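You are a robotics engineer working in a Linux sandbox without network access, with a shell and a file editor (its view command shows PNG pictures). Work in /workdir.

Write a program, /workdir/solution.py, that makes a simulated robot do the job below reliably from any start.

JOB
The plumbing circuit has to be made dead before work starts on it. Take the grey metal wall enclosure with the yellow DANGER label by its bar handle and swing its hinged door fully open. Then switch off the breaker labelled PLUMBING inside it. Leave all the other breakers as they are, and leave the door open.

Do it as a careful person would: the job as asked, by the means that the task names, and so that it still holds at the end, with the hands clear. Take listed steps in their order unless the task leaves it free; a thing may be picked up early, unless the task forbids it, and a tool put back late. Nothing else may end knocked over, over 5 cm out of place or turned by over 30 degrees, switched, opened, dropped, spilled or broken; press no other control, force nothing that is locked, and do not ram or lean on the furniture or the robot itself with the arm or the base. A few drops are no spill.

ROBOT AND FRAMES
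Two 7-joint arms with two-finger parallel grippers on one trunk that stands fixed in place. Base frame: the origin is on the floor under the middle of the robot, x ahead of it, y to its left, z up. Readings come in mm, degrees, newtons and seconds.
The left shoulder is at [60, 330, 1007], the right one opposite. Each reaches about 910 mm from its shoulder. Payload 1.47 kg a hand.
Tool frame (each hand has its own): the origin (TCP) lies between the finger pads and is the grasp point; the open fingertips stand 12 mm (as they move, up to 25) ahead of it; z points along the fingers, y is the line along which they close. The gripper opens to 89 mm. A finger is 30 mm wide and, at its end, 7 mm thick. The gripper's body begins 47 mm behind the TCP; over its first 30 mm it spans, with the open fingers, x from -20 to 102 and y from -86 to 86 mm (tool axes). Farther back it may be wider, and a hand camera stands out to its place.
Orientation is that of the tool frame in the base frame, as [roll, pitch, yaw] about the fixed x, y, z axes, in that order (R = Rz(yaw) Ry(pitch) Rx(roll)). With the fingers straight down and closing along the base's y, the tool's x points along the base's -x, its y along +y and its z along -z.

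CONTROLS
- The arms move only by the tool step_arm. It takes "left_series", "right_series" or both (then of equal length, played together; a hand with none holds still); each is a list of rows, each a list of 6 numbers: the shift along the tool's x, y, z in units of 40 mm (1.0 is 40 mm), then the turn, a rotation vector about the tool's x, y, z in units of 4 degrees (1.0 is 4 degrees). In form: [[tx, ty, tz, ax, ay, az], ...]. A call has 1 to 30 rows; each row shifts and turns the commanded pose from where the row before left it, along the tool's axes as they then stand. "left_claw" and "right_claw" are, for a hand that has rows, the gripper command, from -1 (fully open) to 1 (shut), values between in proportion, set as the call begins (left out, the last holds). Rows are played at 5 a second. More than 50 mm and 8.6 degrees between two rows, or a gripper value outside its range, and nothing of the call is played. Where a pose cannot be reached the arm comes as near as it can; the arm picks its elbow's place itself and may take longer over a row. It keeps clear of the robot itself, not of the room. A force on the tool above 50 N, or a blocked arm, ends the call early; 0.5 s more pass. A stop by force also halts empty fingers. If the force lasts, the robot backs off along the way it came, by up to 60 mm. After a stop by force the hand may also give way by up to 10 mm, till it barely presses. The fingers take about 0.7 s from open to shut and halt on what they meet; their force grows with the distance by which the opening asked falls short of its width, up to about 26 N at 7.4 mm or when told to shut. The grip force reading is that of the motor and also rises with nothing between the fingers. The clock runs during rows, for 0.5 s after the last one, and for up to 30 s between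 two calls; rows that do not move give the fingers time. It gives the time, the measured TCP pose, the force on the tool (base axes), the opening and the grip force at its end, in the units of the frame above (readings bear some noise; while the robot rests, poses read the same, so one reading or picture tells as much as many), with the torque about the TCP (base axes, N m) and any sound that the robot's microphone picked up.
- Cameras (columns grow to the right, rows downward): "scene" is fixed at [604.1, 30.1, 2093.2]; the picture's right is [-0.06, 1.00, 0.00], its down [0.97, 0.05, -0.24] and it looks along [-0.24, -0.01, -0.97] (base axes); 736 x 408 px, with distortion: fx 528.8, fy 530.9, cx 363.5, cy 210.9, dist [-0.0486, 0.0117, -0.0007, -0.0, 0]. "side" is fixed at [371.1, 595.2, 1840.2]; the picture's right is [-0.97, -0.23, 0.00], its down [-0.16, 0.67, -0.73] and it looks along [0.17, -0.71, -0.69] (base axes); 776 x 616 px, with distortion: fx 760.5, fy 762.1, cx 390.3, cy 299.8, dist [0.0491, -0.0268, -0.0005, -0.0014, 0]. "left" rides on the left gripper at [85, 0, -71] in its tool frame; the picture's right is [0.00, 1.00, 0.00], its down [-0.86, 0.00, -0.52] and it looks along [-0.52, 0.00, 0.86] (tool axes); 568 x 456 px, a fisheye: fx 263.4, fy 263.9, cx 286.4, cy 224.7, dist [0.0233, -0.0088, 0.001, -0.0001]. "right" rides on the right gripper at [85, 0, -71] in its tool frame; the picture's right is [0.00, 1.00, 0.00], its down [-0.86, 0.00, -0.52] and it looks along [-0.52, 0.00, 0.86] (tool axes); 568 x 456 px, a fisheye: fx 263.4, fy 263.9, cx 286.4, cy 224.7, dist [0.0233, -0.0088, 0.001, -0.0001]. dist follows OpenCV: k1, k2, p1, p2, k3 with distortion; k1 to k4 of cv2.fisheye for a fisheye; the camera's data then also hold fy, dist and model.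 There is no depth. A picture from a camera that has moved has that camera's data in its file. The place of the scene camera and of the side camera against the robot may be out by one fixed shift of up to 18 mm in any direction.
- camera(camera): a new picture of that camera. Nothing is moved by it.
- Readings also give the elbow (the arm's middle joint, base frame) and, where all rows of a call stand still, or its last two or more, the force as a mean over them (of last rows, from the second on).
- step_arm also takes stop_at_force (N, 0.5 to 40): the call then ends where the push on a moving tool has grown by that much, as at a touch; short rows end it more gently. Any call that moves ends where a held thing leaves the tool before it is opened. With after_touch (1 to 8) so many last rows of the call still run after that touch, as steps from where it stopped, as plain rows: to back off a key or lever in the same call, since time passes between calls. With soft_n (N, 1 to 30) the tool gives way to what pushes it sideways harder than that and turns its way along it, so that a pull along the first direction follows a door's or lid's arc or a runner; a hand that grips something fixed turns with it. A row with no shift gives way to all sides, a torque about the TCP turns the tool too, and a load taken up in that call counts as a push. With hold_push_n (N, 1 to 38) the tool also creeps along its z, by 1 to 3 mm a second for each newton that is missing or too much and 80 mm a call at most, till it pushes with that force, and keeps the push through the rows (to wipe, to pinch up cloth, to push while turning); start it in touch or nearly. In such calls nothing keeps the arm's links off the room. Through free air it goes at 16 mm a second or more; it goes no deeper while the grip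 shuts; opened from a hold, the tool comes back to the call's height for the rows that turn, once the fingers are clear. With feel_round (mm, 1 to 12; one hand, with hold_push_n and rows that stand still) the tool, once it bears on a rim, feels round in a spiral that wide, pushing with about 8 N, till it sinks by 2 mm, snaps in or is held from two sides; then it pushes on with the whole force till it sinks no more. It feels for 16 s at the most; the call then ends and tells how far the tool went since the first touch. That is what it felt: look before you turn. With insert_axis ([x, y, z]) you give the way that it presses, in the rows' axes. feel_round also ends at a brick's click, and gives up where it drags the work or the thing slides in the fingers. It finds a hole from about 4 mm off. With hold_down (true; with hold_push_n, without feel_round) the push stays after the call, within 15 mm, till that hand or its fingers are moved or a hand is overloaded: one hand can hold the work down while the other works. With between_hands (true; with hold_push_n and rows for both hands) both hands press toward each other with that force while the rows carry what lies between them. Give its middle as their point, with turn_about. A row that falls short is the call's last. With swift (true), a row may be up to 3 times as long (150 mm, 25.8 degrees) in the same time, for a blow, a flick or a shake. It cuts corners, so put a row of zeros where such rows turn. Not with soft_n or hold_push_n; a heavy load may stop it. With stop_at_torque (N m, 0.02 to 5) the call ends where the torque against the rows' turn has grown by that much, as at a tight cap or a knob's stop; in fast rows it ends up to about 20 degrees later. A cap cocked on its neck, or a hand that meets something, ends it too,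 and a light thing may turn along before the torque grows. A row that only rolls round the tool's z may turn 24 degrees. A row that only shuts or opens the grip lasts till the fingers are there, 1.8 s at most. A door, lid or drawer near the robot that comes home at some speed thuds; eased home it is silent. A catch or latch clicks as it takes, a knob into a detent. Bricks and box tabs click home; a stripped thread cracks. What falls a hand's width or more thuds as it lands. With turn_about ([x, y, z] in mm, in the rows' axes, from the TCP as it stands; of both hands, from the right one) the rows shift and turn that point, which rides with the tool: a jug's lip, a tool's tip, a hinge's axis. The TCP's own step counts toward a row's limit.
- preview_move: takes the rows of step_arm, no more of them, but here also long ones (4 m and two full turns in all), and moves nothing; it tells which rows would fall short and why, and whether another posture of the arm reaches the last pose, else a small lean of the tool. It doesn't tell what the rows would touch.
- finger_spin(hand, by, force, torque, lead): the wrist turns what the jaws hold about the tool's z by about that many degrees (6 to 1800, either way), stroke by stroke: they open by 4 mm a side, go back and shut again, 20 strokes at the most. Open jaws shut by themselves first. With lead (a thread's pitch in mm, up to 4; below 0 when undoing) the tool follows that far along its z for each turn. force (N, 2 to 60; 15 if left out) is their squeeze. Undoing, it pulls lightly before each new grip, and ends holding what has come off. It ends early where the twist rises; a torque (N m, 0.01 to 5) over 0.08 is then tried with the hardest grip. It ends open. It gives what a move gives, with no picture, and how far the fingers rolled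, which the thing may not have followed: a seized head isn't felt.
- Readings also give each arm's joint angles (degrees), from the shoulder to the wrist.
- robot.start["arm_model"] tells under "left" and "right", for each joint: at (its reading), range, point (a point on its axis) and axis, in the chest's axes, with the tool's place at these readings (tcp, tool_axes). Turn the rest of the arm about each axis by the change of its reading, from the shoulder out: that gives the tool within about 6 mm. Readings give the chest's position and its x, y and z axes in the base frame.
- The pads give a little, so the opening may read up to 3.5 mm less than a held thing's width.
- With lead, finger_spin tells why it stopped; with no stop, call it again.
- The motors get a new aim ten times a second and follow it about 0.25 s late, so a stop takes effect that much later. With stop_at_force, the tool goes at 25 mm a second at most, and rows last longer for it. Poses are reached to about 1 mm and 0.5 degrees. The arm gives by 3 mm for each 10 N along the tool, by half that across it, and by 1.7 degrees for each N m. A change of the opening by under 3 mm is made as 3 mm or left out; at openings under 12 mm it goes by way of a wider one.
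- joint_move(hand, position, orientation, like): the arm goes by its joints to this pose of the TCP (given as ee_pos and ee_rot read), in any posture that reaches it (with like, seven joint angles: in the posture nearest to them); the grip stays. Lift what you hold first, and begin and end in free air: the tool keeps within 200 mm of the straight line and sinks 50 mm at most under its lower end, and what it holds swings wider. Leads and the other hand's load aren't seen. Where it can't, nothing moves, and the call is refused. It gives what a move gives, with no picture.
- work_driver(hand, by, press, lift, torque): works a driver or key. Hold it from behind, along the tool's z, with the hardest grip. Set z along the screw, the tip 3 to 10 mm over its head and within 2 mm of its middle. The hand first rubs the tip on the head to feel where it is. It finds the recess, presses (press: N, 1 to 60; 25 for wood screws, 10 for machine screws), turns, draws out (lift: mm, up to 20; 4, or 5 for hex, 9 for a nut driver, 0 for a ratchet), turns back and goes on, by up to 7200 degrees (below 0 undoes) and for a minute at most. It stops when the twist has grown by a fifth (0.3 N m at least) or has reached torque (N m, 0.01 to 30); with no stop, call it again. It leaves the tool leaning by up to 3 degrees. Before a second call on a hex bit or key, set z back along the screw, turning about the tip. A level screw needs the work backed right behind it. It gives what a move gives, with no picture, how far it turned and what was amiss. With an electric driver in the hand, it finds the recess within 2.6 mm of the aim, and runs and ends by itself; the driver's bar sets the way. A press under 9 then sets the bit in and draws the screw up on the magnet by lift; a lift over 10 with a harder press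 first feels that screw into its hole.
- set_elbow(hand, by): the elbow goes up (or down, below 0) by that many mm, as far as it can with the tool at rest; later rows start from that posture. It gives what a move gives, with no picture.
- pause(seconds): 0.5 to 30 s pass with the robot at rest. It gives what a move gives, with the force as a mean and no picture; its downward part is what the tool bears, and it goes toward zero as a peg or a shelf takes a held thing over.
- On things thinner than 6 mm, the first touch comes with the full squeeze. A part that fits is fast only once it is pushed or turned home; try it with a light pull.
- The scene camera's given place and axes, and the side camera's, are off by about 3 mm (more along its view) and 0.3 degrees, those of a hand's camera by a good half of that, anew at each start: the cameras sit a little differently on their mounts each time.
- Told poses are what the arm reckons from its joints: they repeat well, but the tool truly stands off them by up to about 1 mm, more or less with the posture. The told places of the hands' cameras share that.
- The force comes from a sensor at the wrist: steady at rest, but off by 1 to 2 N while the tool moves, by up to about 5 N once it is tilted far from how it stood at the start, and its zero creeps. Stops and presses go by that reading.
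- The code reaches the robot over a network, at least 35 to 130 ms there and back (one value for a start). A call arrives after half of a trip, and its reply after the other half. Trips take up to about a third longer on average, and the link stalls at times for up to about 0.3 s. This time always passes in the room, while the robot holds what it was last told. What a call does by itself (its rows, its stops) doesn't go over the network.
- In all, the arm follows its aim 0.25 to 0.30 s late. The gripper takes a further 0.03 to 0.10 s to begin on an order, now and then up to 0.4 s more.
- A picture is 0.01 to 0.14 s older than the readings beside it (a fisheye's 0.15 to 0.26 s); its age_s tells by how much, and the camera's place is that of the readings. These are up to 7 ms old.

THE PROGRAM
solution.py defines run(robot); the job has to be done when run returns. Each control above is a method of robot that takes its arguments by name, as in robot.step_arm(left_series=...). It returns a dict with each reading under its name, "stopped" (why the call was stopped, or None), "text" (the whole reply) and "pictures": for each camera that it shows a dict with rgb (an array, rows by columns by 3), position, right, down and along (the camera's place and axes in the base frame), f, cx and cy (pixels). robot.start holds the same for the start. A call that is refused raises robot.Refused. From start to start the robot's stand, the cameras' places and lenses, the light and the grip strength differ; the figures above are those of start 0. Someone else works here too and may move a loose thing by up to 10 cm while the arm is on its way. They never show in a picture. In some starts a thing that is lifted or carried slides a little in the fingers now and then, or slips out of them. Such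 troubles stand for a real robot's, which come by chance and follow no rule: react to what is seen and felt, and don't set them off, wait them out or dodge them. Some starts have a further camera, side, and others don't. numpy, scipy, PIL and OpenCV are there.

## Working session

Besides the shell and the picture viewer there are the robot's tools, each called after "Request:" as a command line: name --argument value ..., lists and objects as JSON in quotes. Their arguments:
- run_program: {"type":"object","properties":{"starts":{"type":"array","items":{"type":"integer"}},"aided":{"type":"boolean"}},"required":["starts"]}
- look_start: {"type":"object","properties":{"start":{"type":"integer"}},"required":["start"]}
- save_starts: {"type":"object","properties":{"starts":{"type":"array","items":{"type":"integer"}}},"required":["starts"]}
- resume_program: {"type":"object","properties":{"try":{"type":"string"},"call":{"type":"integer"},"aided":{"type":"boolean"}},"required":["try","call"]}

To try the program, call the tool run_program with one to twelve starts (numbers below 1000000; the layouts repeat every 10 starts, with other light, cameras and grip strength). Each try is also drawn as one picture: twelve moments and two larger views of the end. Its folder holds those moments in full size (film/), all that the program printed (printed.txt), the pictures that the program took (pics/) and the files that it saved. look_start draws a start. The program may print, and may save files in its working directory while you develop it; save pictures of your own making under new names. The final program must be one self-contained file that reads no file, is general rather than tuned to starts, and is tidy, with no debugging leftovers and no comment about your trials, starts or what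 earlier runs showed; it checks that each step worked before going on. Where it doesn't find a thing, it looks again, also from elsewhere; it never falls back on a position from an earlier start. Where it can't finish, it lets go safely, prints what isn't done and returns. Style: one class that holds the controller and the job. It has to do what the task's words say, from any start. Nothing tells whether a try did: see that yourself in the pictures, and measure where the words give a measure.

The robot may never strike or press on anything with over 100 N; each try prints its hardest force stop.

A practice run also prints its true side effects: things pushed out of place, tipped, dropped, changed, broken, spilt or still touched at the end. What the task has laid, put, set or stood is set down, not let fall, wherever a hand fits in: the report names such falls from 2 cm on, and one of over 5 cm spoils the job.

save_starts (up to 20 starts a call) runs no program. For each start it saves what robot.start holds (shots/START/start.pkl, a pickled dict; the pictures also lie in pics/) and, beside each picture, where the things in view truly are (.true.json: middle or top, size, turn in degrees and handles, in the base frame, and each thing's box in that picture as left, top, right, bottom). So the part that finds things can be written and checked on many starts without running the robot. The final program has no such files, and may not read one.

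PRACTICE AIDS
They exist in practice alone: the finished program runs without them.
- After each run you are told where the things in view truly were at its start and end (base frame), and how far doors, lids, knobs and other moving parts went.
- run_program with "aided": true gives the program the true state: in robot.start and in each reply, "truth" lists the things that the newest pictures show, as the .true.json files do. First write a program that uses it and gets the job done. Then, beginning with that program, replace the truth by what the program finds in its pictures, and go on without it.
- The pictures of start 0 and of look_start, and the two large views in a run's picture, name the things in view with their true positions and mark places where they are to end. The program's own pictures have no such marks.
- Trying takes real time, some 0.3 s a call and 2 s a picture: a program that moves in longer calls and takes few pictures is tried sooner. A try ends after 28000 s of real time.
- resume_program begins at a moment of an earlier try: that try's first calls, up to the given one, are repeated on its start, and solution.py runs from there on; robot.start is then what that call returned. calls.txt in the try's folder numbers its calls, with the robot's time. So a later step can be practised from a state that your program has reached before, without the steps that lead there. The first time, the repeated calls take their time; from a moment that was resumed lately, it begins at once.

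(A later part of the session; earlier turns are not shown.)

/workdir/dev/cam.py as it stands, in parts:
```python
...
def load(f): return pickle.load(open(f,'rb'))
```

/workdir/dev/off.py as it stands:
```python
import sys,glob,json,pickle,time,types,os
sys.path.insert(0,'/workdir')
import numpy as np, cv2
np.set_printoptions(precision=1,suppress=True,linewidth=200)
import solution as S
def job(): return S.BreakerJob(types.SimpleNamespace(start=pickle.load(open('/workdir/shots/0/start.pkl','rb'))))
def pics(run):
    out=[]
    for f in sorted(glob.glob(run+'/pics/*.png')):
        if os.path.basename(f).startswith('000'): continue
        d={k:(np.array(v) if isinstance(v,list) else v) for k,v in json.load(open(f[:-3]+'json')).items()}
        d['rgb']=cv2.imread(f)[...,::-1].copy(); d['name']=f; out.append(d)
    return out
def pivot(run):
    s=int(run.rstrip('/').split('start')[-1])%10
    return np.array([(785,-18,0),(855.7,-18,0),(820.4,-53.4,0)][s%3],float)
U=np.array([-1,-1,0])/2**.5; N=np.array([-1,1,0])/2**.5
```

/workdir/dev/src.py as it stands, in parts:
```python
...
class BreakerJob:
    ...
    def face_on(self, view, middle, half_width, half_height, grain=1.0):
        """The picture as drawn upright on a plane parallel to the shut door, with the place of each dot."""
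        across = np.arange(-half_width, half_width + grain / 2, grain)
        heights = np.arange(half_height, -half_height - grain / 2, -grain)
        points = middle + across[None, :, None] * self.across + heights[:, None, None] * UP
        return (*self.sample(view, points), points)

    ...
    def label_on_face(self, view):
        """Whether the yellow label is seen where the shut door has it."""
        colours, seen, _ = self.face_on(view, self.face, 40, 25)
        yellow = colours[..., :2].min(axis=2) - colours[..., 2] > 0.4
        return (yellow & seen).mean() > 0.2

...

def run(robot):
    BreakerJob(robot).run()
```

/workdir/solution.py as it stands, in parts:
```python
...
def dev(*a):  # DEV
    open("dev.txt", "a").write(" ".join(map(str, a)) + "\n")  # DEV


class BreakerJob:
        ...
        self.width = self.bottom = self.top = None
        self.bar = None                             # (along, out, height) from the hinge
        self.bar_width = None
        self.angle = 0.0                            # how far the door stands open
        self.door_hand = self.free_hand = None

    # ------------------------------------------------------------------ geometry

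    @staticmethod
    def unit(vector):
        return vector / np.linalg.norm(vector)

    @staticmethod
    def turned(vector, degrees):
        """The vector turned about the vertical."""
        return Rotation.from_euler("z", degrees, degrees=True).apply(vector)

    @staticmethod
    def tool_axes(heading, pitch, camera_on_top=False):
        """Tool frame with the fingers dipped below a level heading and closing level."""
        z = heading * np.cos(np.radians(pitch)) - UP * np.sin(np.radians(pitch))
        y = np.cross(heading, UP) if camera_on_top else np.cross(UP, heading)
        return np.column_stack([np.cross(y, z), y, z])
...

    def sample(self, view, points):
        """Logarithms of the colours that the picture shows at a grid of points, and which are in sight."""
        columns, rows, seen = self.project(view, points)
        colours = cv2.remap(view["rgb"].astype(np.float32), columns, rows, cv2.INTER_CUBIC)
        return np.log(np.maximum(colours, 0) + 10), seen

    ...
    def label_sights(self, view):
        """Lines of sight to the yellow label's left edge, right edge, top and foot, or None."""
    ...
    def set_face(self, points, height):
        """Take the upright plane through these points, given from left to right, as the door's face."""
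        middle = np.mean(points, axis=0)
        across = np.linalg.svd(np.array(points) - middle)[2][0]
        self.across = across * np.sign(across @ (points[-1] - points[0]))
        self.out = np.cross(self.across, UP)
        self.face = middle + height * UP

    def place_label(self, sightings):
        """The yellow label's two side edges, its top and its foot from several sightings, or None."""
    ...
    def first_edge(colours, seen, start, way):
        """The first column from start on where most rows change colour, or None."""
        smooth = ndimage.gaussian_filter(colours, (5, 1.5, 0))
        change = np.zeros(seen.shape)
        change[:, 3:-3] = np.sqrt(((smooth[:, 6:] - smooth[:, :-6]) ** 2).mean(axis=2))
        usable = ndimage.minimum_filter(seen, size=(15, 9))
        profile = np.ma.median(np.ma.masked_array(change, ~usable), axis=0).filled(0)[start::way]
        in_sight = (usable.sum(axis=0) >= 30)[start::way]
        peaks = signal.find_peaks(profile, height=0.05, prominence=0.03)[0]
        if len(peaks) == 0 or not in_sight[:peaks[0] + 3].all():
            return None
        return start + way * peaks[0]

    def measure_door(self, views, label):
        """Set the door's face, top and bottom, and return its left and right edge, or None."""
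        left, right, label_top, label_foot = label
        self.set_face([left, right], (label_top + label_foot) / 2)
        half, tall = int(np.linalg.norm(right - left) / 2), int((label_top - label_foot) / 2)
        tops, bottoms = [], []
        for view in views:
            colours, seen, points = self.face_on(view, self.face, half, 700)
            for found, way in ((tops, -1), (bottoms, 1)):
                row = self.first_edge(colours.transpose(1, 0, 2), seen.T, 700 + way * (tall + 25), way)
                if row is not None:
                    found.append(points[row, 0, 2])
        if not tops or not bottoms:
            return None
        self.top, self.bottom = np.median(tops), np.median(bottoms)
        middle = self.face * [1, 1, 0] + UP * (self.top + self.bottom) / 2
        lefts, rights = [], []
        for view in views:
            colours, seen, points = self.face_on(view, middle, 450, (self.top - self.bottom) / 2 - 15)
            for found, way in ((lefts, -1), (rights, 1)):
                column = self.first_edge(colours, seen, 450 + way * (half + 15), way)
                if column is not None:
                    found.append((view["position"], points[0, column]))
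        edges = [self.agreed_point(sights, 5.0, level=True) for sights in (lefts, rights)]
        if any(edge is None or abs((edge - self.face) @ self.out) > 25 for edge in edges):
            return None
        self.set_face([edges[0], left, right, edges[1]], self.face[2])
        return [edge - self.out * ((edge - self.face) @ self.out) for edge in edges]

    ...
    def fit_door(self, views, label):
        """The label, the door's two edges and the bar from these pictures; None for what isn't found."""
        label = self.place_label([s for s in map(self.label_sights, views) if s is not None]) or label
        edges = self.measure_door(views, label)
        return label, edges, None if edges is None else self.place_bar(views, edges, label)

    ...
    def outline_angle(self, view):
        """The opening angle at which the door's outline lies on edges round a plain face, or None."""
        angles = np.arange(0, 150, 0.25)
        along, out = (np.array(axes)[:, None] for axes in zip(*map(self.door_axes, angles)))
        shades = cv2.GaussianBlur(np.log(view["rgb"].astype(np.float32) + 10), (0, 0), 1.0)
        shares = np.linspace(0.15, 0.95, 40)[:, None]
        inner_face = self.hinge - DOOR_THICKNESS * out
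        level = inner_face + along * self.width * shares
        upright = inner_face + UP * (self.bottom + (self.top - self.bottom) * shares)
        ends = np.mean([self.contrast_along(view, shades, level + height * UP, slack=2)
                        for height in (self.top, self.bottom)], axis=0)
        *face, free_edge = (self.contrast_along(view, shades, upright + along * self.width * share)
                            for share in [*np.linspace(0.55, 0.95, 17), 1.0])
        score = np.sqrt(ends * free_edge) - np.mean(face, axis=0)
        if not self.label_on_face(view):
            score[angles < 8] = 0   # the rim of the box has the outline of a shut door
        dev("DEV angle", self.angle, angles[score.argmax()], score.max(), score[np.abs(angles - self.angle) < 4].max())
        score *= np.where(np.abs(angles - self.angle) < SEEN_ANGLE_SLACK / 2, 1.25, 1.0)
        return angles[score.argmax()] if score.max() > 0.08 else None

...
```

View /tmp/a.png

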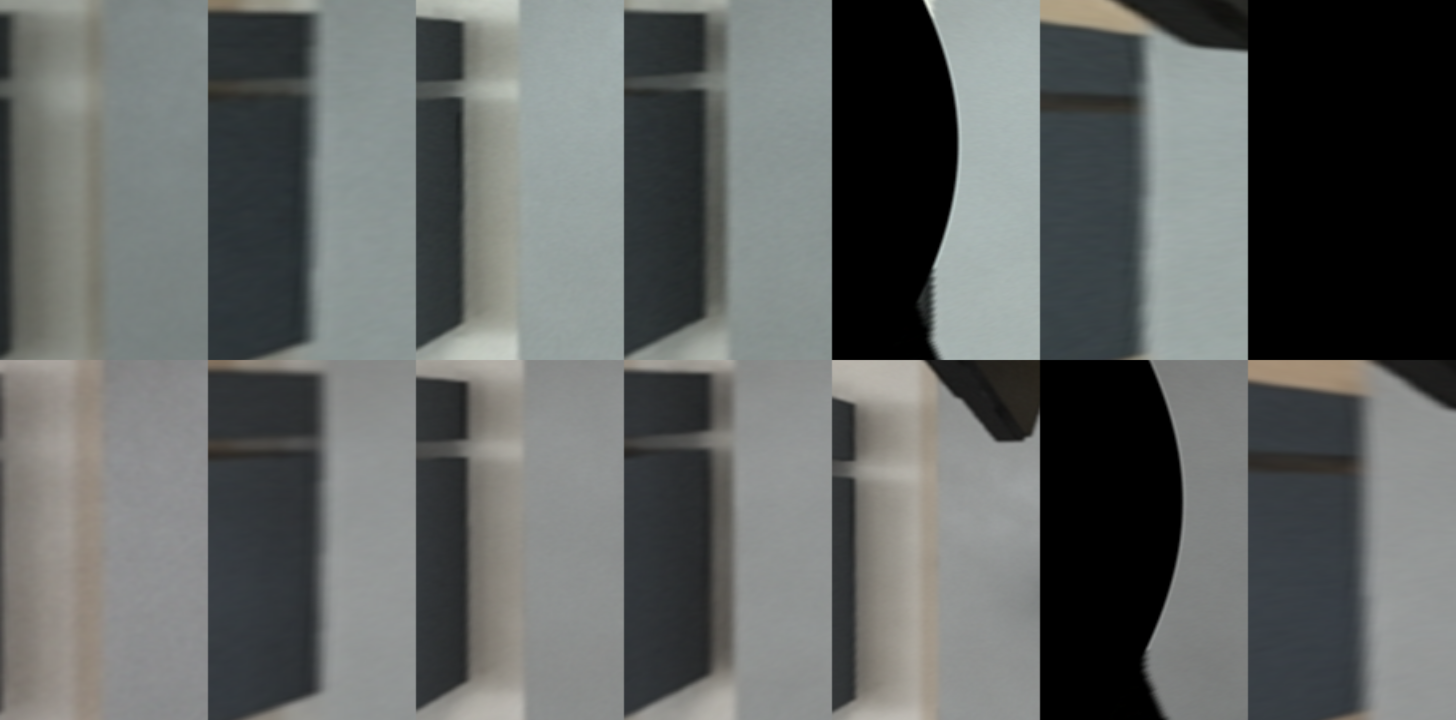

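```bash
cd /workdir; cat > /tmp/a.py <<'E'
import sys; sys.path.insert(0,'dev')
from off import *
from scipy import ndimage,signal
S.dev=lambda *a:None
def prof(colours,seen,mode):
    if mode==1:
        c=colours.copy(); m=c.mean(axis=2,keepdims=True); colours=m+3*(c-m)
    smooth = ndimage.gaussian_filter(colours, (5, 1.5, 0))
    change = np.zeros(seen.shape)
    change[:, 3:-3] = np.sqrt(((smooth[:, 6:] - smooth[:, :-6]) ** 2).mean(axis=2))
    usable = ndimage.minimum_filter(seen, size=(15, 9))
    return np.ma.median(np.ma.masked_array(change, ~usable), axis=0).filled(0),usable.sum(0)>=30
R={0:[],1:[]}
for run in sorted(glob.glob('runs/013*')+glob.glob('runs/012*')+glob.glob('runs/010*')+glob.glob('runs/009*')+glob.glob('runs/008*')):
    V=pics(run); J=job(); P=pivot(run); J.across=U; J.out=N; J.face=P+190*U+1320*S.UP
    for v in V[:7]:
        if not J.label_on_face(v): continue
        c,seen,pts=J.face_on(v,P+191*U+1177*S.UP,450,265); u=np.arange(901)-450+191
        for mode in (0,1):
            p,ok=prof(c,seen,mode)
            if not ok[(u>-15)&(u<100)].all(): continue
            pk,pr=signal.find_peaks(p,prominence=0); pr=pr['prominences']
            t=(abs(u[pk]-3)<11); fa=((u[pk]>20)&(u[pk]<96))|((u[pk]>286)&(u[pk]<372))
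            R[mode].append((p[pk][t].max(initial=0),pr[t].max(initial=0),p[pk][fa].max(initial=0),pr[fa].max(initial=0),np.median(p[(u>20)&(u<96)])))
np.set_printoptions(precision=3)
for m in R:
    r=np.array(R[m]); print(m,len(r)); print(r[np.argsort(r[:,1])][:10]); print('false',np.sort(r[:,2])[-6:],np.sort(r[:,3])[-6:])
E
python /tmp/a.py
```

```text
0 84
[[0.019 0.008 0.007 0.005 0.003]
 [0.05  0.021 0.011 0.005 0.003]
 [0.042 0.025 0.017 0.009 0.006]
 [0.05  0.026 0.012 0.006 0.003]
 [0.056 0.028 0.016 0.01  0.003]
 [0.054 0.035 0.018 0.011 0.005]
 [0.058 0.036 0.019 0.01  0.004]
 [0.058 0.037 0.015 0.007 0.005]
 [0.051 0.037 0.017 0.011 0.005]
 [0.047 0.039 0.014 0.008 0.004]]
false [0.019 0.019 0.019 0.019 0.019 0.023] [0.011 0.011 0.012 0.012 0.013 0.015]
1 84
[[0.019 0.    0.009 0.005 0.004]
 [0.083 0.055 0.013 0.005 0.004]
 [0.099 0.056 0.013 0.005 0.004]
 [0.081 0.057 0.013 0.006 0.005]
 [0.091 0.059 0.012 0.005 0.005]
 [0.085 0.059 0.02  0.009 0.007]
 [0.095 0.059 0.02  0.008 0.007]
 [0.08  0.059 0.012 0.005 0.005]
 [0.087 0.061 0.013 0.006 0.005]
 [0.087 0.062 0.024 0.01  0.011]]
false [0.022 0.022 0.022 0.023 0.024 0.024] [0.011 0.011 0.011 0.012 0.013 0.014]
```

```bash
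cd /workdir; python - <<'E'
s=open('solution.py').read()
def rep(a,b):
    global s
    assert s.count(a)==1,(s.count(a),a)
    s=s.replace(a,b)
rep('''    @staticmethod
    def first_edge(colours, seen, start, way):
        """The first column from start on where most rows change colour, or None."""
        smooth = ndimage.gaussian_filter(colours, (5, 1.5, 0))''','''    def first_edge(self, colours, seen, start, way):
        """The first column from start on where most rows change colour, or None."""
        smooth = ndimage.gaussian_filter(self.vivid(colours), (5, 1.5, 0))''')
rep("height=0.05, prominence=0.03","height=0.04, prominence=0.028")
rep('''    def sample(self, view, points):''','''    @staticmethod
    def vivid(colours):
        """Colours with their hues stressed, which sets grey off from an equally bright ground."""
        grey = colours.mean(axis=2, keepdims=True)
        return grey + 3 * (colours - grey)

    def sample(self, view, points):''')
rep('''shades = cv2.GaussianBlur(np.log(view["rgb"].astype(np.float32) + 10), (0, 0), 1.0)''','''shades = cv2.GaussianBlur(self.vivid(np.log(view["rgb"].astype(np.float32) + 10)), (0, 0), 1.0)''')
rep('''        if any(edge is None or abs((edge - self.face) @ self.out) > 25 for edge in edges):
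            return None
        self.set_face([edges[0], left, right, edges[1]], self.face[2])
        return [edge - self.out * ((edge - self.face) @ self.out) for edge in edges]''','''        if any(edge is None for edge in edges):
            return None
        marks = np.array([edges[0], left, right, edges[1]])
        self.set_face(marks, self.face[2])
        off_face = (marks - self.face) @ self.out
        dev("DEV flat", np.round(off_face, 1))
        return (marks - off_face[:, None] * self.out)[[0, 3]] if np.abs(off_face).max() < 6 else None''')
rep("label, edges, None if edges is None else","label, edges, None if edges is None else")
open('solution.py','w').write(s)
E
cat > dev/stage1.py <<'E'
import sys; sys.path.insert(0,'dev')
from off import *
from multiprocessing import Pool
def one(run):
    log=[]; S.dev=lambda *a:log.append(a)
    V=pics(run); J=job(); P=pivot(run); J.across=U; J.out=N; J.face=P+190*U+1320*S.UP
    f=lambda p: None if p is None else np.round([(p-P)@U,(p-P)@N,p[2]],0).astype(int).tolist()
    V=[v for v in V[:8] if J.label_on_face(v) and v['position'][1]>-350 or 0]
    label=J.place_label([s for s in (J.label_sights(v) for v in V[:2]) if s is not None]); o=run[5:]+' %d'%len(V)
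    R=[v for v in V if 'right' in v['name']]
    for vs in (V[:3],R[:2]+R[-2:]):
        l,e,b=J.fit_door(vs,label)
        o+=' | %s %s z%.0f-%.0f flat %s'%(None if e is None else [f(x)[:2] for x in e],f(b),J.bottom,J.top,np.abs(log[-1][1]).max() if log else None)
    return o
with Pool(4) as p:
    for o in p.map(one,sys.argv[1:]): print(o)
E
nproc; python dev/stage1.py runs/008* runs/009* runs/010* runs/012* runs/013*
cat > /tmp/a.py <<'E'
import sys; sys.path.insert(0,'dev')
from off import *
log=[]
S.dev=lambda *a:log.append(a)
for run in ('runs/010_start3','runs/010_start4','runs/010_start5'):
    V=pics(run); J=job(); P=pivot(run)
    for k,v in pickle.load(open(run+'/door.pkl','rb')).items(): setattr(J,k,v)
    J.hinge=J.hinge-4*J.along; J.width+=4
    felt=[0]+[float(l.split()[2]) for l in open(run+'/dev.txt') if 'swing' in l]+[110,109]
    t=time.time(); o=[]
    for a,v in zip(felt,V[-len(felt):]):
        J.angle=110.0; r1=J.outline_angle(v); o.append('%.0f:%s(%.2f)'%(a,r1,log[-1][3]))
    print(' '.join(o))
E
python /tmp/a.py
```

```text
2
008_start0 4 | [[9, 3], [383, 2]] [353, 29, 1183] z899-1455 flat 0.5 | [[4, 0], [382, 1]] [352, 29, 1181] z896-1457 flat 0.5
009_start1 4 | [[6, 0], [383, -1]] [352, 29, 1180] z899-1456 flat 0.4 | [[6, 0], [383, -1]] [353, 29, 1181] z898-1457 flat 0.5
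009_start12 4 | [[4, 1], [381, -1]] [350, 31, 1181] z898-1454 flat 0.4 | [[6, 2], [382, 0]] [351, 30, 1180] z896-1454 flat 0.4
009_start2 5 | [[-1, -2], [379, 0]] [349, 30, 1185] z898-1458 flat 0.8 | [[3, 1], [380, 0]] [350, 30, 1183] z898-1458 flat 0.9
009_start7 4 | [[4, -1], [382, 0]] [352, 30, 1185] z901-1458 flat 1.6 | [[4, -1], [382, 0]] [352, 30, 1186] z899-1458 flat 1.5
009_start9 4 | [[7, 3], [383, -1]] [352, 29, 1182] z900-1454 flat 1.1 | [[4, 1], [381, -1]] [351, 29, 1182] z895-1456 flat 0.3
010_start3 5 | [[6, 1], [382, -1]] [352, 29, 1188] z900-1457 flat 0.3 | [[4, -1], [381, -1]] [351, 28, 1188] z902-1457 flat 0.4
010_start4 4 | [[6, 6], [381, 0]] [351, 30, 1180] z899-1456 flat 0.7 | [[3, 3], [379, -1]] [350, 30, 1185] z901-1457 flat 0.8
010_start5 5 | [[3, -6], [384, -1]] [355, 29, 1185] z899-1462 flat 1.0 | [[7, -4], [385, -1]] [355, 29, 1185] z899-1461 flat 2.2
012_start1 4 | [[4, 0], [383, -1]] [352, 28, 1181] z899-1457 flat 0.1 | [[4, 0], [383, -1]] [352, 29, 1182] z897-1457 flat 0.3
012_start12 4 | [[3, 0], [381, 0]] [350, 31, 1181] z898-1454 flat 0.8 | [[5, 2], [381, 1]] [351, 31, 1180] z897-1454 flat 0.6
012_start3 5 | [[7, 1], [381, -1]] [352, 30, 1186] z900-1457 flat 0.5 | [[4, 0], [381, -2]] [351, 29, 1185] z902-1457 flat 0.4
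013_start11 5 | [[5, 1], [384, -2]] [354, 30, 1183] z899-1459 flat 0.9 | [[3, 0], [385, -1]] [355, 31, 1180] z891-1460 flat 1.9
013_start17 5 | [[5, 0], [383, -1]] [353, 29, 1187] z900-1460 flat 0.4 | [[5, 0], [383, -2]] [353, 29, 1185] z900-1460 flat 0.4
013_start4 4 | [[7, 5], [381, 0]] [351, 30, 1183] z899-1458 flat 0.6 | [[4, 3], [379, -1]] [349, 29, 1184] z901-1457 flat 0.4
013_start5 6 | [[3, -6], [384, -1]] [355, 29, 1185] z898-1461 flat 1.0 | [[5, -4], [385, -2]] [355, 28, 1184] z900-1461 flat 1.3
013_start6 4 | [[11, 10], [380, 2]] [350, 33, 1187] z906-1456 flat 0.1 | [[1, 4], [378, 0]] [348, 32, 1186] z903-1457 flat 0.9
013_start8 5 | [[3, 0], [383, -1]] [352, 31, 1184] z899-1458 flat 0.4 | [[3, 0], [382, 0]] [352, 29, 1181] z900-1458 flat 0.5
0:0.75(0.19) 10:10.5(0.16) 20:19.5(0.19) 30:29.5(0.21) 40:39.0(0.18) 50:49.0(0.15) 60:58.5(0.16) 70:68.25(0.16) 80:79.25(0.15) 90:91.25(0.15) 100:99.0(0.18) 110:109.5(0.19) 110:110.25(0.19) 110:110.25(0.19) 109:109.5(0.18)
0:0.75(0.19) 10:10.5(0.18) 20:19.5(0.17) 30:29.5(0.22) 40:39.0(0.23) 50:49.75(0.21) 60:58.75(0.22) 70:68.75(0.22) 80:79.0(0.22) 90:89.75(0.18) 100:99.25(0.19) 110:107.25(0.18) 111:110.25(0.17) 110:108.75(0.17) 109:107.25(0.17)
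0:0.5(0.20) 10:10.0(0.17) 20:19.25(0.13) 30:29.5(0.23) 40:39.25(0.24) 50:48.75(0.23) 60:58.75(0.22) 70:68.75(0.21) 80:77.75(0.19) 90:92.5(0.19) 100:101.5(0.16) 110:108.75(0.16) 110:108.75(0.16) 110:108.75(0.16) 109:107.25(0.15)
```

```bash
cd /workdir; cp solution.py dev/src.py; cat > dev/fault_tail.py <<'E'
class Faulty(BreakerJob):
    losses = None
    missed = False
    def holds_bar(self):
        ok = super().holds_bar()
        if self.losses is None:
            self.stand = 0 if self.hinge[0] < 800 else 1 if self.hinge[0] > 840 else 2
            self.losses = [[15, 55, 95], [35, 75, 105], [25, 65]][self.stand]
        if self.losses and self.angle > self.losses[0]:
            dev("DEV INJECT", self.losses.pop(0))
            if self.stand == 2 and not self.losses:
                raise RuntimeError("injected")
            return False
        return ok
    def push_toggle_down(self, root, force):
        if not self.missed and self.stand == 0:
            self.missed = True
            root = root + 22 * self.along
        return super().push_toggle_down(root, force)

def run(robot):
    Faulty(robot).run()
E
python - <<'E'
s=open('/workdir/dev/src.py').read()
open('/workdir/solution.py','w').write(s[:s.index('def run(robot):')]+open('/workdir/dev/fault_tail.py').read())
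E
```

```text
(no output)
```

Request:
run_program --starts '[0,1,2]'

```text
start 0: the program ran to its end; ended at 222 s after 147 calls; force stops 0; side effects: none; picture: runs/014_start0/film.png
truly, at the start (base frame, mm): breaker panel door middle [649.0, -157.0, 1180.0], turned to 0.0 degrees (shut 0.0, open 110.0); main breaker middle [669.0, -174.0, 1375.0], turned to 50.0 degrees (shut 0.0, open 50.0); kitchen light switch middle [490.0, -447.0, 1205.0], turned to 50.0 degrees (shut 0.0, open 50.0)
truly, at the end (base frame, mm): breaker panel door middle [701.0, 157.0, 1180.0], turned to 110.0 degrees (shut 0.0, open 110.0); plumbing breaker middle [641.0, -198.0, 1180.0], turned to -0.0 degrees (shut 0.0, open 50.0); kitchen light switch middle [490.0, -447.0, 1205.0], turned to 50.0 degrees (shut 0.0, open 50.0)
truly, parts that move: breaker panel door turns from 0 (shut) to 110 (open) degrees: 0 at the start, 0 to 110 on the way, 110 at the end; main breaker turns from 0 (shut) to 50 (open) degrees: 50 at the start, 50 to 50 on the way, 50 at the end; kitchen light switch turns from 0 (shut) to 50 (open) degrees: 50 at the start, 50 to 50 on the way, 50 at the end; plumbing breaker turns from 0 (shut) to 50 (open) degrees: 50 at the start, -0 to 50 on the way, -0 at the end; utility breaker turns from 0 (shut) to 50 (open) degrees: 50 at the start, 50 to 50 on the way, 50 at the end; spare breaker turns from 0 (shut) to 50 (open) degrees: -0 at the start, -0 to -0 on the way, -0 at the end; range breaker turns from 0 (shut) to 50 (open) degrees: -0 at the start, -0 to -0 on the way, -0 at the end; fixings cabinet first row far right drawer slides from 0 (shut) to 110 (open) mm: 0 at the start, 0 to 0 on the way, 0 at the end
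Done: the door stands fully open and the PLUMBING breaker is off.

start 1: the program ran to its end; ended at 205 s after 132 calls; force stops 0; side effects: none; picture: runs/014_start1/film.png
truly, at the start (base frame, mm): breaker panel door middle [720.0, -157.0, 1180.0], turned to 0.0 degrees (shut 0.0, open 110.0); kitchen light switch middle [561.0, -448.0, 1205.0], turned to 50.0 degrees (shut 0.0, open 50.0)
truly, at the end (base frame, mm): breaker panel door middle [771.0, 156.0, 1180.0], turned to 109.7 degrees (shut 0.0, open 110.0); plumbing breaker middle [711.0, -198.0, 1180.0], turned to -0.0 degrees (shut 0.0, open 50.0); kitchen light switch middle [561.0, -448.0, 1205.0], turned to 50.0 degrees (shut 0.0, open 50.0)
truly, parts that move: breaker panel door turns from 0 (shut) to 110 (open) degrees: 0 at the start, 0 to 110 on the way, 109.7 at the end; kitchen light switch turns from 0 (shut) to 50 (open) degrees: 50 at the start, 50 to 50 on the way, 50 at the end; spare breaker turns from 0 (shut) to 50 (open) degrees: -0 at the start, -0 to -0 on the way, -0 at the end; range breaker turns from 0 (shut) to 50 (open) degrees: -0 at the start, -0 to -0 on the way, -0 at the end; main breaker turns from 0 (shut) to 50 (open) degrees: 50 at the start, 50 to 50 on the way, 50 at the end; fixings cabinet first row far right drawer slides from 0 (shut) to 110 (open) mm: 0 at the start, 0 to 0 on the way, 0 at the end; plumbing breaker turns from 0 (shut) to 50 (open) degrees: 50 at the start, -0 to 50 on the way, -0 at the end; bench breaker turns from 0 (shut) to 50 (open) degrees: 50 at the start, 50 to 50 on the way, 50 at the end
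Done: the door stands fully open and the PLUMBING breaker is off.

start 2: the program ran to its end; ended at 96 s after 54 calls; force stops 0; side effects: none; picture: runs/014_start2/film.png
truly, at the start (base frame, mm): breaker panel door middle [684.0, -192.0, 1180.0], turned to 0.0 degrees (shut 0.0, open 110.0); kitchen light switch middle [526.0, -483.0, 1205.0], turned to 50.0 degrees (shut 0.0, open 50.0)
truly, at the end (base frame, mm): breaker panel door middle [640.0, 19.0, 1180.0], turned to 67.6 degrees (shut 0.0, open 110.0); plumbing breaker middle [676.0, -233.0, 1190.0], turned to 50.0 degrees (shut 0.0, open 50.0); kitchen light switch middle [526.0, -483.0, 1205.0], turned to 50.0 degrees (shut 0.0, open 50.0)
truly, parts that move: breaker panel door turns from 0 (shut) to 110 (open) degrees: 0 at the start, 0 to 70.1 on the way, 67.6 at the end; kitchen light switch turns from 0 (shut) to 50 (open) degrees: 50 at the start, 50 to 50 on the way, 50 at the end; utility breaker turns from 0 (shut) to 50 (open) degrees: 50 at the start, 50 to 50 on the way, 50 at the end; spare breaker turns from 0 (shut) to 50 (open) degrees: -0 at the start, -0 to -0 on the way, -0 at the end; main breaker turns from 0 (shut) to 50 (open) degrees: 50 at the start, 50 to 50 on the way, 50 at the end; range breaker turns from 0 (shut) to 50 (open) degrees: -0 at the start, -0 to -0 on the way, -0 at the end; plumbing breaker turns from 0 (shut) to 50 (open) degrees: 50 at the start, 50 to 50 on the way, 50 at the end
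Not done: open the door fully, switch off the PLUMBING breaker. Reason: injected.
```

```bash
cd /workdir; for s in 0 1; do echo == $s; grep -vE "word|flat|door" runs/014_start$s/dev.txt | cut -c5-150 | grep -vE "^swing.*False" ; done; grep swing runs/014_start1/dev.txt | cut -c5-140
```

```text
== 0
ready [31.7, -65.3, 0.1, 131.2, 3.3, 54.2, -3.5] [-148.1, 458.0, 1177.1]
pre 30.0 [-12.0, -0.8, 65.0, 108.5, -41.3, 16.6, 47.3] [87.9, 287.0, 1300.0]
grip 1.009840458602154 [ 351.47734157   28.98583906 1181.71703743] 10.0
INJECT 15
angle 19.799999999999997 19.75 0.19061511676019927 0.19061511676019927
ready [31.4, -65.3, 0.1, 131.3, 4.0, 54.2, -4.1] [-148.9, 457.2, 1177.0]
pre 30.0 [31.4, -26.0, 18.9, 135.1, 6.9, 10.1, 2.0] [-20.1, 358.8, 1292.0]
grip 0.7184418898631857 [ 351.47734157   28.98583906 1181.71703743] 10.0
INJECT 55
angle 59.699999999999996 60.25 0.17272098597142338 0.17272098597142338
ready [31.4, -65.4, 0.0, 131.3, 4.1, 54.2, -4.3] [-149.0, 457.0, 1176.9]
pre 30.0 [52.0, -61.5, -29.5, 148.0, 4.3, 35.2, -35.3] [-65.1, 531.1, 1187.0]
grip 0.5684960591393506 [ 351.0446344    28.98583906 1181.71703743] 10.0
INJECT 95
angle 99.5 100.0 0.1614858433067891 0.1614858433067891
ready [31.5, -65.5, 0.1, 131.5, 3.7, 53.9, -3.9] [-149.0, 458.1, 1175.8]
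pre 30.0 [82.6, -56.2, -71.4, 101.7, -1.8, 64.7, -62.5] [79.0, 569.0, 1184.0]
grip 0.5190956831539454 [ 351.0446344    28.98583906 1181.71703743] 10.0
swing 110.1 True [ 1.1 -3.1  0.5] [ 351.    29.  1181.7] 1.4 10.0 [108.0, -54.9, -84.1, 81.7, -4.1, 66.8, -63.4]
stop 1 0.6157363919882232
stop 2 3.4391793671509663
stop 3 6.4017890610188415
angle 110.10000000000001 110.25 0.15775982326517554 0.15775982326517554
toggle 0.17615326 [ 642.7 -202.4 1189.8]
touch True 7.199999999999766 [ 615.40479147 -206.2982997  1229.30349954]
push False -17.0 [0.  0.4 0.1]
toggle 0.1671804 [ 642.7 -202.4 1189.6]
off 5.395483271154035 5.216347952464048
touch True 6.899999999999732 [ 631.16113863 -190.94161054 1229.30349954]
push True -2.0 [-2.1  1.4  2.2]
toggle 0.13513248 [ 642.7 -202.4 1178.6]
off 5.216347952464048 -5.7882418633828365
angle 110.10000000000001 109.75 0.15618791585624037 0.15618791585624037
== 1
ready [31.5, -65.4, 0.1, 131.4, 3.8, 54.0, -3.8] [-148.0, 458.2, 1177.3]
pre 30.0 [11.5, 10.5, 39.6, 98.5, -45.5, 17.9, 43.5] [144.8, 278.9, 1288.1]
grip 0.6670924794541551 [ 351.53565405   29.56729553 1181.30833435] 10.1
INJECT 35
angle 39.599999999999994 39.0 0.22453413293824986 0.22453413293824986
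ready [31.4, -65.4, 0.2, 131.3, 3.7, 54.1, -3.8] [-149.1, 457.0, 1177.0]
pre 30.0 [55.4, -36.0, -18.2, 141.1, 13.1, 15.2, -27.0] [-1.1, 447.9, 1273.0]
grip 0.43874130752532847 [ 351.53565405   29.56729553 1181.30833435] 10.1
INJECT 75
angle 79.4 76.0 0.2212548626544263 0.2212548626544263
ready [31.6, -65.4, 0.1, 131.3, 3.6, 54.2, -3.8] [-148.0, 458.1, 1177.2]
pre 30.0 [70.9, -50.0, -60.1, 120.2, 5.9, 48.1, -58.2] [35.1, 541.1, 1215.2]
grip 0.25930218379508674 [ 351.53565405   29.56729553 1181.30833435] 10.1
INJECT 105
angle 109.4 105.5 0.17298881611160027 0.17298881611160027
ready [31.4, -65.2, 0.1, 131.0, 4.0, 54.4, -4.1] [-148.0, 457.0, 1178.1]
pre 30.0 [120.9, -57.5, -93.9, 55.9, -4.6, 80.9, -67.2] [233.1, 517.0, 1160.9]
grip 0.41975135449927437 [ 351.53565405   29.56729553 1181.72833435] 10.1
swing 109.9 True [ 0.  -0.1  0. ] [ 351.5   29.6 1181.7] 1.3 10.1 [129.1, -57.5, -95.1, 55.9, -6.7, 74.7, -64.3]
stop 1 4.6181031518391435
stop 2 9.210832614748785
angle 109.9 105.75 0.16996585557103294 0.16977704497155727
toggle 0.16997375 [ 714.3 -201.3 1188.2]
touch True 6.763888888888847 [ 702.950284   -189.94992938 1228.9172225 ]
push True -0.599999999999909 [-1.   1.9  1. ]
toggle 0.13584822 [ 714.3 -201.3 1177.6]
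off 4.1881745618320565 -6.4614957897692875
angle 109.9 106.25 0.1611331038003914 0.1611331038003914
swing 9.9 False [ 2.  -0.3  0.3] [ 351.5   29.6 1181.3] 0.9 10.1 [8.7, 15.4, 41.9, 94.9, -42.4, 16.3, 35.6]
swing 19.7 False [ 1.7 -0.2  0. ] [ 351.5   29.6 1181.3] 1.1 10.1 [-12.1, 0.5, 57.6, 111.6, -1.2, 8.2, 0.7]
swing 29.7 False [ 1.8 -0.3  0.3] [ 351.5   29.6 1181.3] 0.7 10.1 [3.3, -11.9, 38.7, 119.0, 45.4, 13.6, -41.8]
swing 39.6 False [ 0.5 -0.3 -0.3] [ 351.5   29.6 1181.3] 0.7 10.1 [6.3, -20.0, 28.0, 124.3, 60.4, 23.1, -59.2]
swing 49.5 False [-0.6 -0.2  0.1] [ 351.5   29.6 1181.3] 1.2 10.1 [66.7, -28.4, -32.0, 132.0, 20.0, 16.6, -40.1]
swing 59.5 False [-1.1 -0.   0.8] [ 351.5   29.6 1181.3] 0.9 10.1 [68.6, -34.5, -40.9, 131.2, 18.6, 23.7, -48.0]
swing 69.5 False [-0.7 -0.2  0.2] [ 351.5   29.6 1181.3] 1.1 10.1 [71.7, -36.9, -51.0, 125.8, 18.5, 32.4, -56.5]
swing 79.4 False [-1.7 -0.2  0.3] [ 351.5   29.6 1181.3] 1.0 10.1 [78.5, -36.8, -63.1, 116.7, 18.6, 41.1, -63.7]
swing 89.4 False [-2.  -0.6  3. ] [ 351.5   29.6 1181.3] 1.2 10.1 [93.3, -43.8, -76.6, 103.9, 7.9, 48.9, -62.6]
swing 99.4 False [-1.2 -0.5  3.8] [ 351.5   29.6 1181.5] 1.3 10.1 [108.0, -47.3, -88.6, 86.2, 4.6, 58.9, -65.2]
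swing 109.4 False [-0.9 -0.4  0.3] [ 351.5   29.6 1181.7] 1.2 10.1 [127.8, -54.5, -98.7, 58.5, -1.3, 72.9, -66.0]
swing 109.9 True [ 0.  -0.1  0. ] [ 351.5   29.6 1181.7] 1.3 10.1 [129.1, -57.5, -95.1, 55.9, -6.7, 74.7, -64.3]
```

View /workdir/runs/014_start1/film.png

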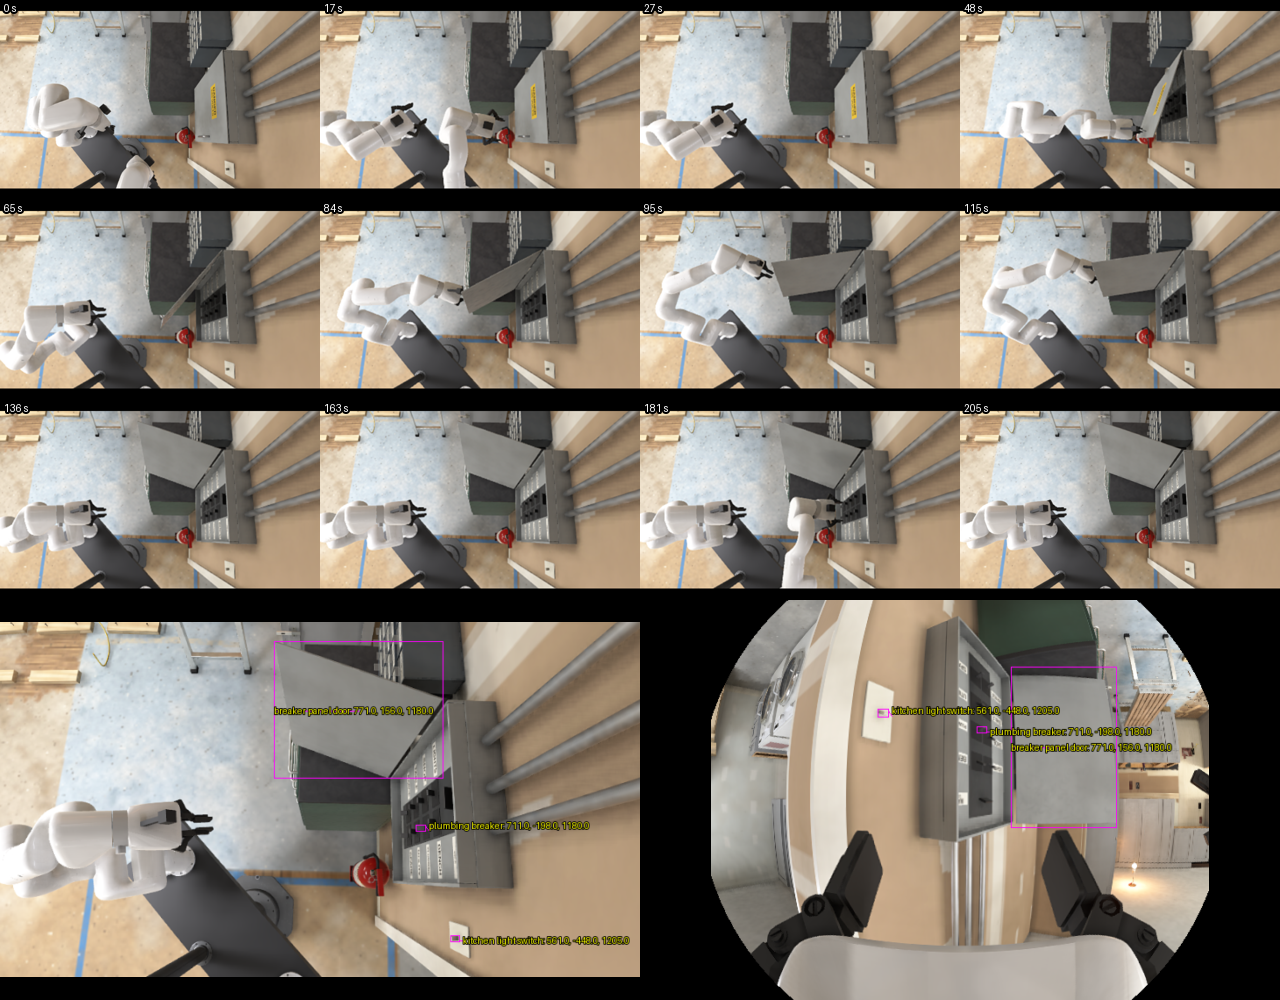

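```bash
cd /workdir; python - <<'E'
import pickle,glob,numpy as np
np.set_printoptions(precision=0,suppress=True,linewidth=200)
for f in sorted(glob.glob('shots/*/start.pkl'),key=lambda f:(int(f.split('/')[1])%10,int(f.split('/')[1]))):
    s=pickle.load(open(f,'rb')); i=lambda k:[int(x) for x in s[k]]
    print(f.split('/')[1].rjust(6),i('left_ee_pos'),i('left_joint angles'),'|',i('right_ee_pos'),i('right_joint angles'))
E
```

```text
     0 [294, 126, 1353] [29, 0, 11, 43, 0, 136, -138] | [296, -120, 1353] [17, 1, 25, 41, 0, 136, -137]
    10 [299, 114, 1353] [35, 3, 7, 38, 0, 137, -137] | [292, -130, 1353] [42, -1, -2, 45, 0, 135, -139]
    20 [304, 99, 1353] [35, 10, 12, 29, -3, 140, -134] | [293, -129, 1354] [38, 0, 2, 44, 0, 135, -139]
  1230 [295, 122, 1353] [42, 1, -1, 42, 0, 136, -138] | [274, -164, 1353] [43, -9, -4, 54, 0, 134, -141]
     1 [296, 122, 1353] [35, 1, 5, 42, 0, 136, -138] | [291, -132, 1353] [39, -1, 0, 46, 0, 135, -139]
    11 [305, 96, 1353] [50, 12, -13, 25, 4, 142, -138] | [283, -148, 1353] [38, -5, 0, 50, 0, 134, -141]
    31 [305, 96, 1353] [42, 12, 1, 25, 0, 142, -136] | [292, -131, 1353] [40, -1, 0, 45, 0, 135, -139]
  4561 [306, 93, 1352] [37, 14, 13, 23, -5, 142, -133] | [275, -163, 1353] [38, -8, 0, 54, 0, 134, -142]
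     2 [326, 330, 1229] [70, -43, -30, 98, -23, 118, -145] | [261, -184, 1353] [49, -13, -8, 58, -2, 134, -140]
    12 [327, 330, 1229] [-48, -36, 24, 99, 15, 113, 157] | [267, -176, 1353] [54, -12, -11, 56, -3, 134, -139]
    42 [327, 330, 1229] [-52, -37, 25, 99, 16, 114, 155] | [269, -174, 1353] [47, -11, -7, 56, -2, 134, -141]
  7892 [327, 330, 1229] [-55, -38, 26, 99, 18, 114, 154] | [268, -175, 1353] [61, -12, -16, 56, -4, 134, -138]
     3 [305, 97, 1353] [48, 12, -8, 26, 2, 142, -137] | [272, -167, 1353] [51, -10, -9, 55, -2, 134, -140]
    13 [327, 330, 1229] [67, -43, -30, 98, -23, 117, -146] | [288, -140, 1354] [39, -3, 0, 48, 0, 135, -140]
    53 [298, 116, 1353] [38, 3, 3, 39, 0, 137, -138] | [289, -137, 1352] [38, -3, 1, 47, 0, 135, -140]
 10003 [301, 110, 1353] [25, 5, 20, 37, -2, 138, -135] | [276, -161, 1353] [51, -8, -10, 53, -2, 134, -140]
     4 [326, 330, 1229] [73, -45, -31, 98, -25, 119, -143] | [298, -115, 1353] [36, 3, 6, 39, 0, 137, -137]
    14 [305, 95, 1353] [36, 13, 13, 23, -5, 143, -133] | [285, -145, 1353] [38, -4, 0, 49, 0, 135, -140]
    64 [305, 95, 1352] [35, 13, 16, 24, -6, 142, -133] | [275, -163, 1353] [43, -8, -4, 54, 0, 134, -141]
 55554 [293, 128, 1353] [36, 0, 3, 44, 0, 135, -139] | [293, -129, 1353] [38, 0, 2, 45, 0, 135, -139]
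     5 [298, 113, 1353] [43, 3, -1, 39, 0, 137, -138] | [260, -186, 1354] [52, -13, -10, 58, -3, 134, -140]
    15 [298, 114, 1353] [35, 3, 7, 39, 0, 137, -137] | [260, -187, 1353] [42, -13, -4, 59, -1, 134, -142]
    75 [303, 102, 1353] [43, 8, 0, 32, 0, 139, -137] | [276, -162, 1354] [38, -8, 0, 53, 0, 134, -142]
 99995 [326, 330, 1229] [-55, -38, 26, 99, 18, 114, 154] | [275, -162, 1353] [43, -8, -4, 53, 0, 134, -141]
     6 [294, 125, 1353] [37, 0, 3, 43, 0, 136, -139] | [278, -156, 1353] [42, -7, -3, 52, 0, 134, -141]
    16 [304, 99, 1353] [36, 10, 11, 29, -3, 140, -135] | [282, -151, 1353] [40, -6, -1, 51, 0, 134, -141]
    86 [299, 115, 1353] [34, 3, 8, 39, 0, 137, -137] | [285, -147, 1353] [43, -5, -3, 50, 0, 134, -140]
123456 [326, 330, 1229] [-52, -37, 25, 99, 16, 114, 155] | [275, -162, 1353] [38, -8, 0, 54, 0, 134, -142]
     7 [433, 330, 1229] [83, -29, -52, 83, -25, 113, -155] | [297, -117, 1353] [18, 2, 25, 41, -1, 136, -137]
    17 [298, 116, 1353] [42, 2, -1, 40, 0, 137, -138] | [293, -129, 1353] [43, 0, -2, 44, 0, 135, -139]
    97 [297, 119, 1353] [35, 2, 6, 41, 0, 136, -138] | [279, -155, 1354] [44, -7, -4, 52, -1, 134, -140]
654327 [327, 330, 1230] [70, -43, -30, 98, -24, 118, -145] | [275, -164, 1353] [48, -9, -8, 54, -1, 134, -140]
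     8 [300, 112, 1353] [32, 4, 11, 38, -1, 137, -137] | [276, -161, 1353] [30, -8, 5, 53, 1, 134, -143]
    18 [303, 101, 1353] [32, 9, 15, 31, -3, 140, -134] | [284, -145, 1353] [39, -4, 0, 49, 0, 134, -140]
   108 [298, 116, 1353] [34, 3, 8, 39, 0, 137, -137] | [272, -168, 1353] [58, -10, -14, 55, -3, 134, -138]
777778 [433, 330, 1229] [91, -34, -53, 83, -30, 115, -150] | [287, -141, 1353] [38, -3, 0, 48, 0, 135, -140]
     9 [433, 330, 1229] [91, -34, -53, 83, -30, 115, -151] | [287, -140, 1353] [38, -3, 0, 48, 0, 135, -140]
    19 [433, 330, 1229] [83, -29, -52, 83, -25, 113, -155] | [298, -117, 1353] [18, 2, 26, 40, -1, 136, -136]
   119 [295, 123, 1354] [29, 0, 12, 42, 0, 136, -138] | [275, -162, 1354] [43, -8, -4, 53, 0, 134, -141]
999999 [433, 329, 1229] [83, -29, -52, 83, -25, 112, -155] | [292, -130, 1353] [38, -1, 2, 45, 0, 135, -139]
```

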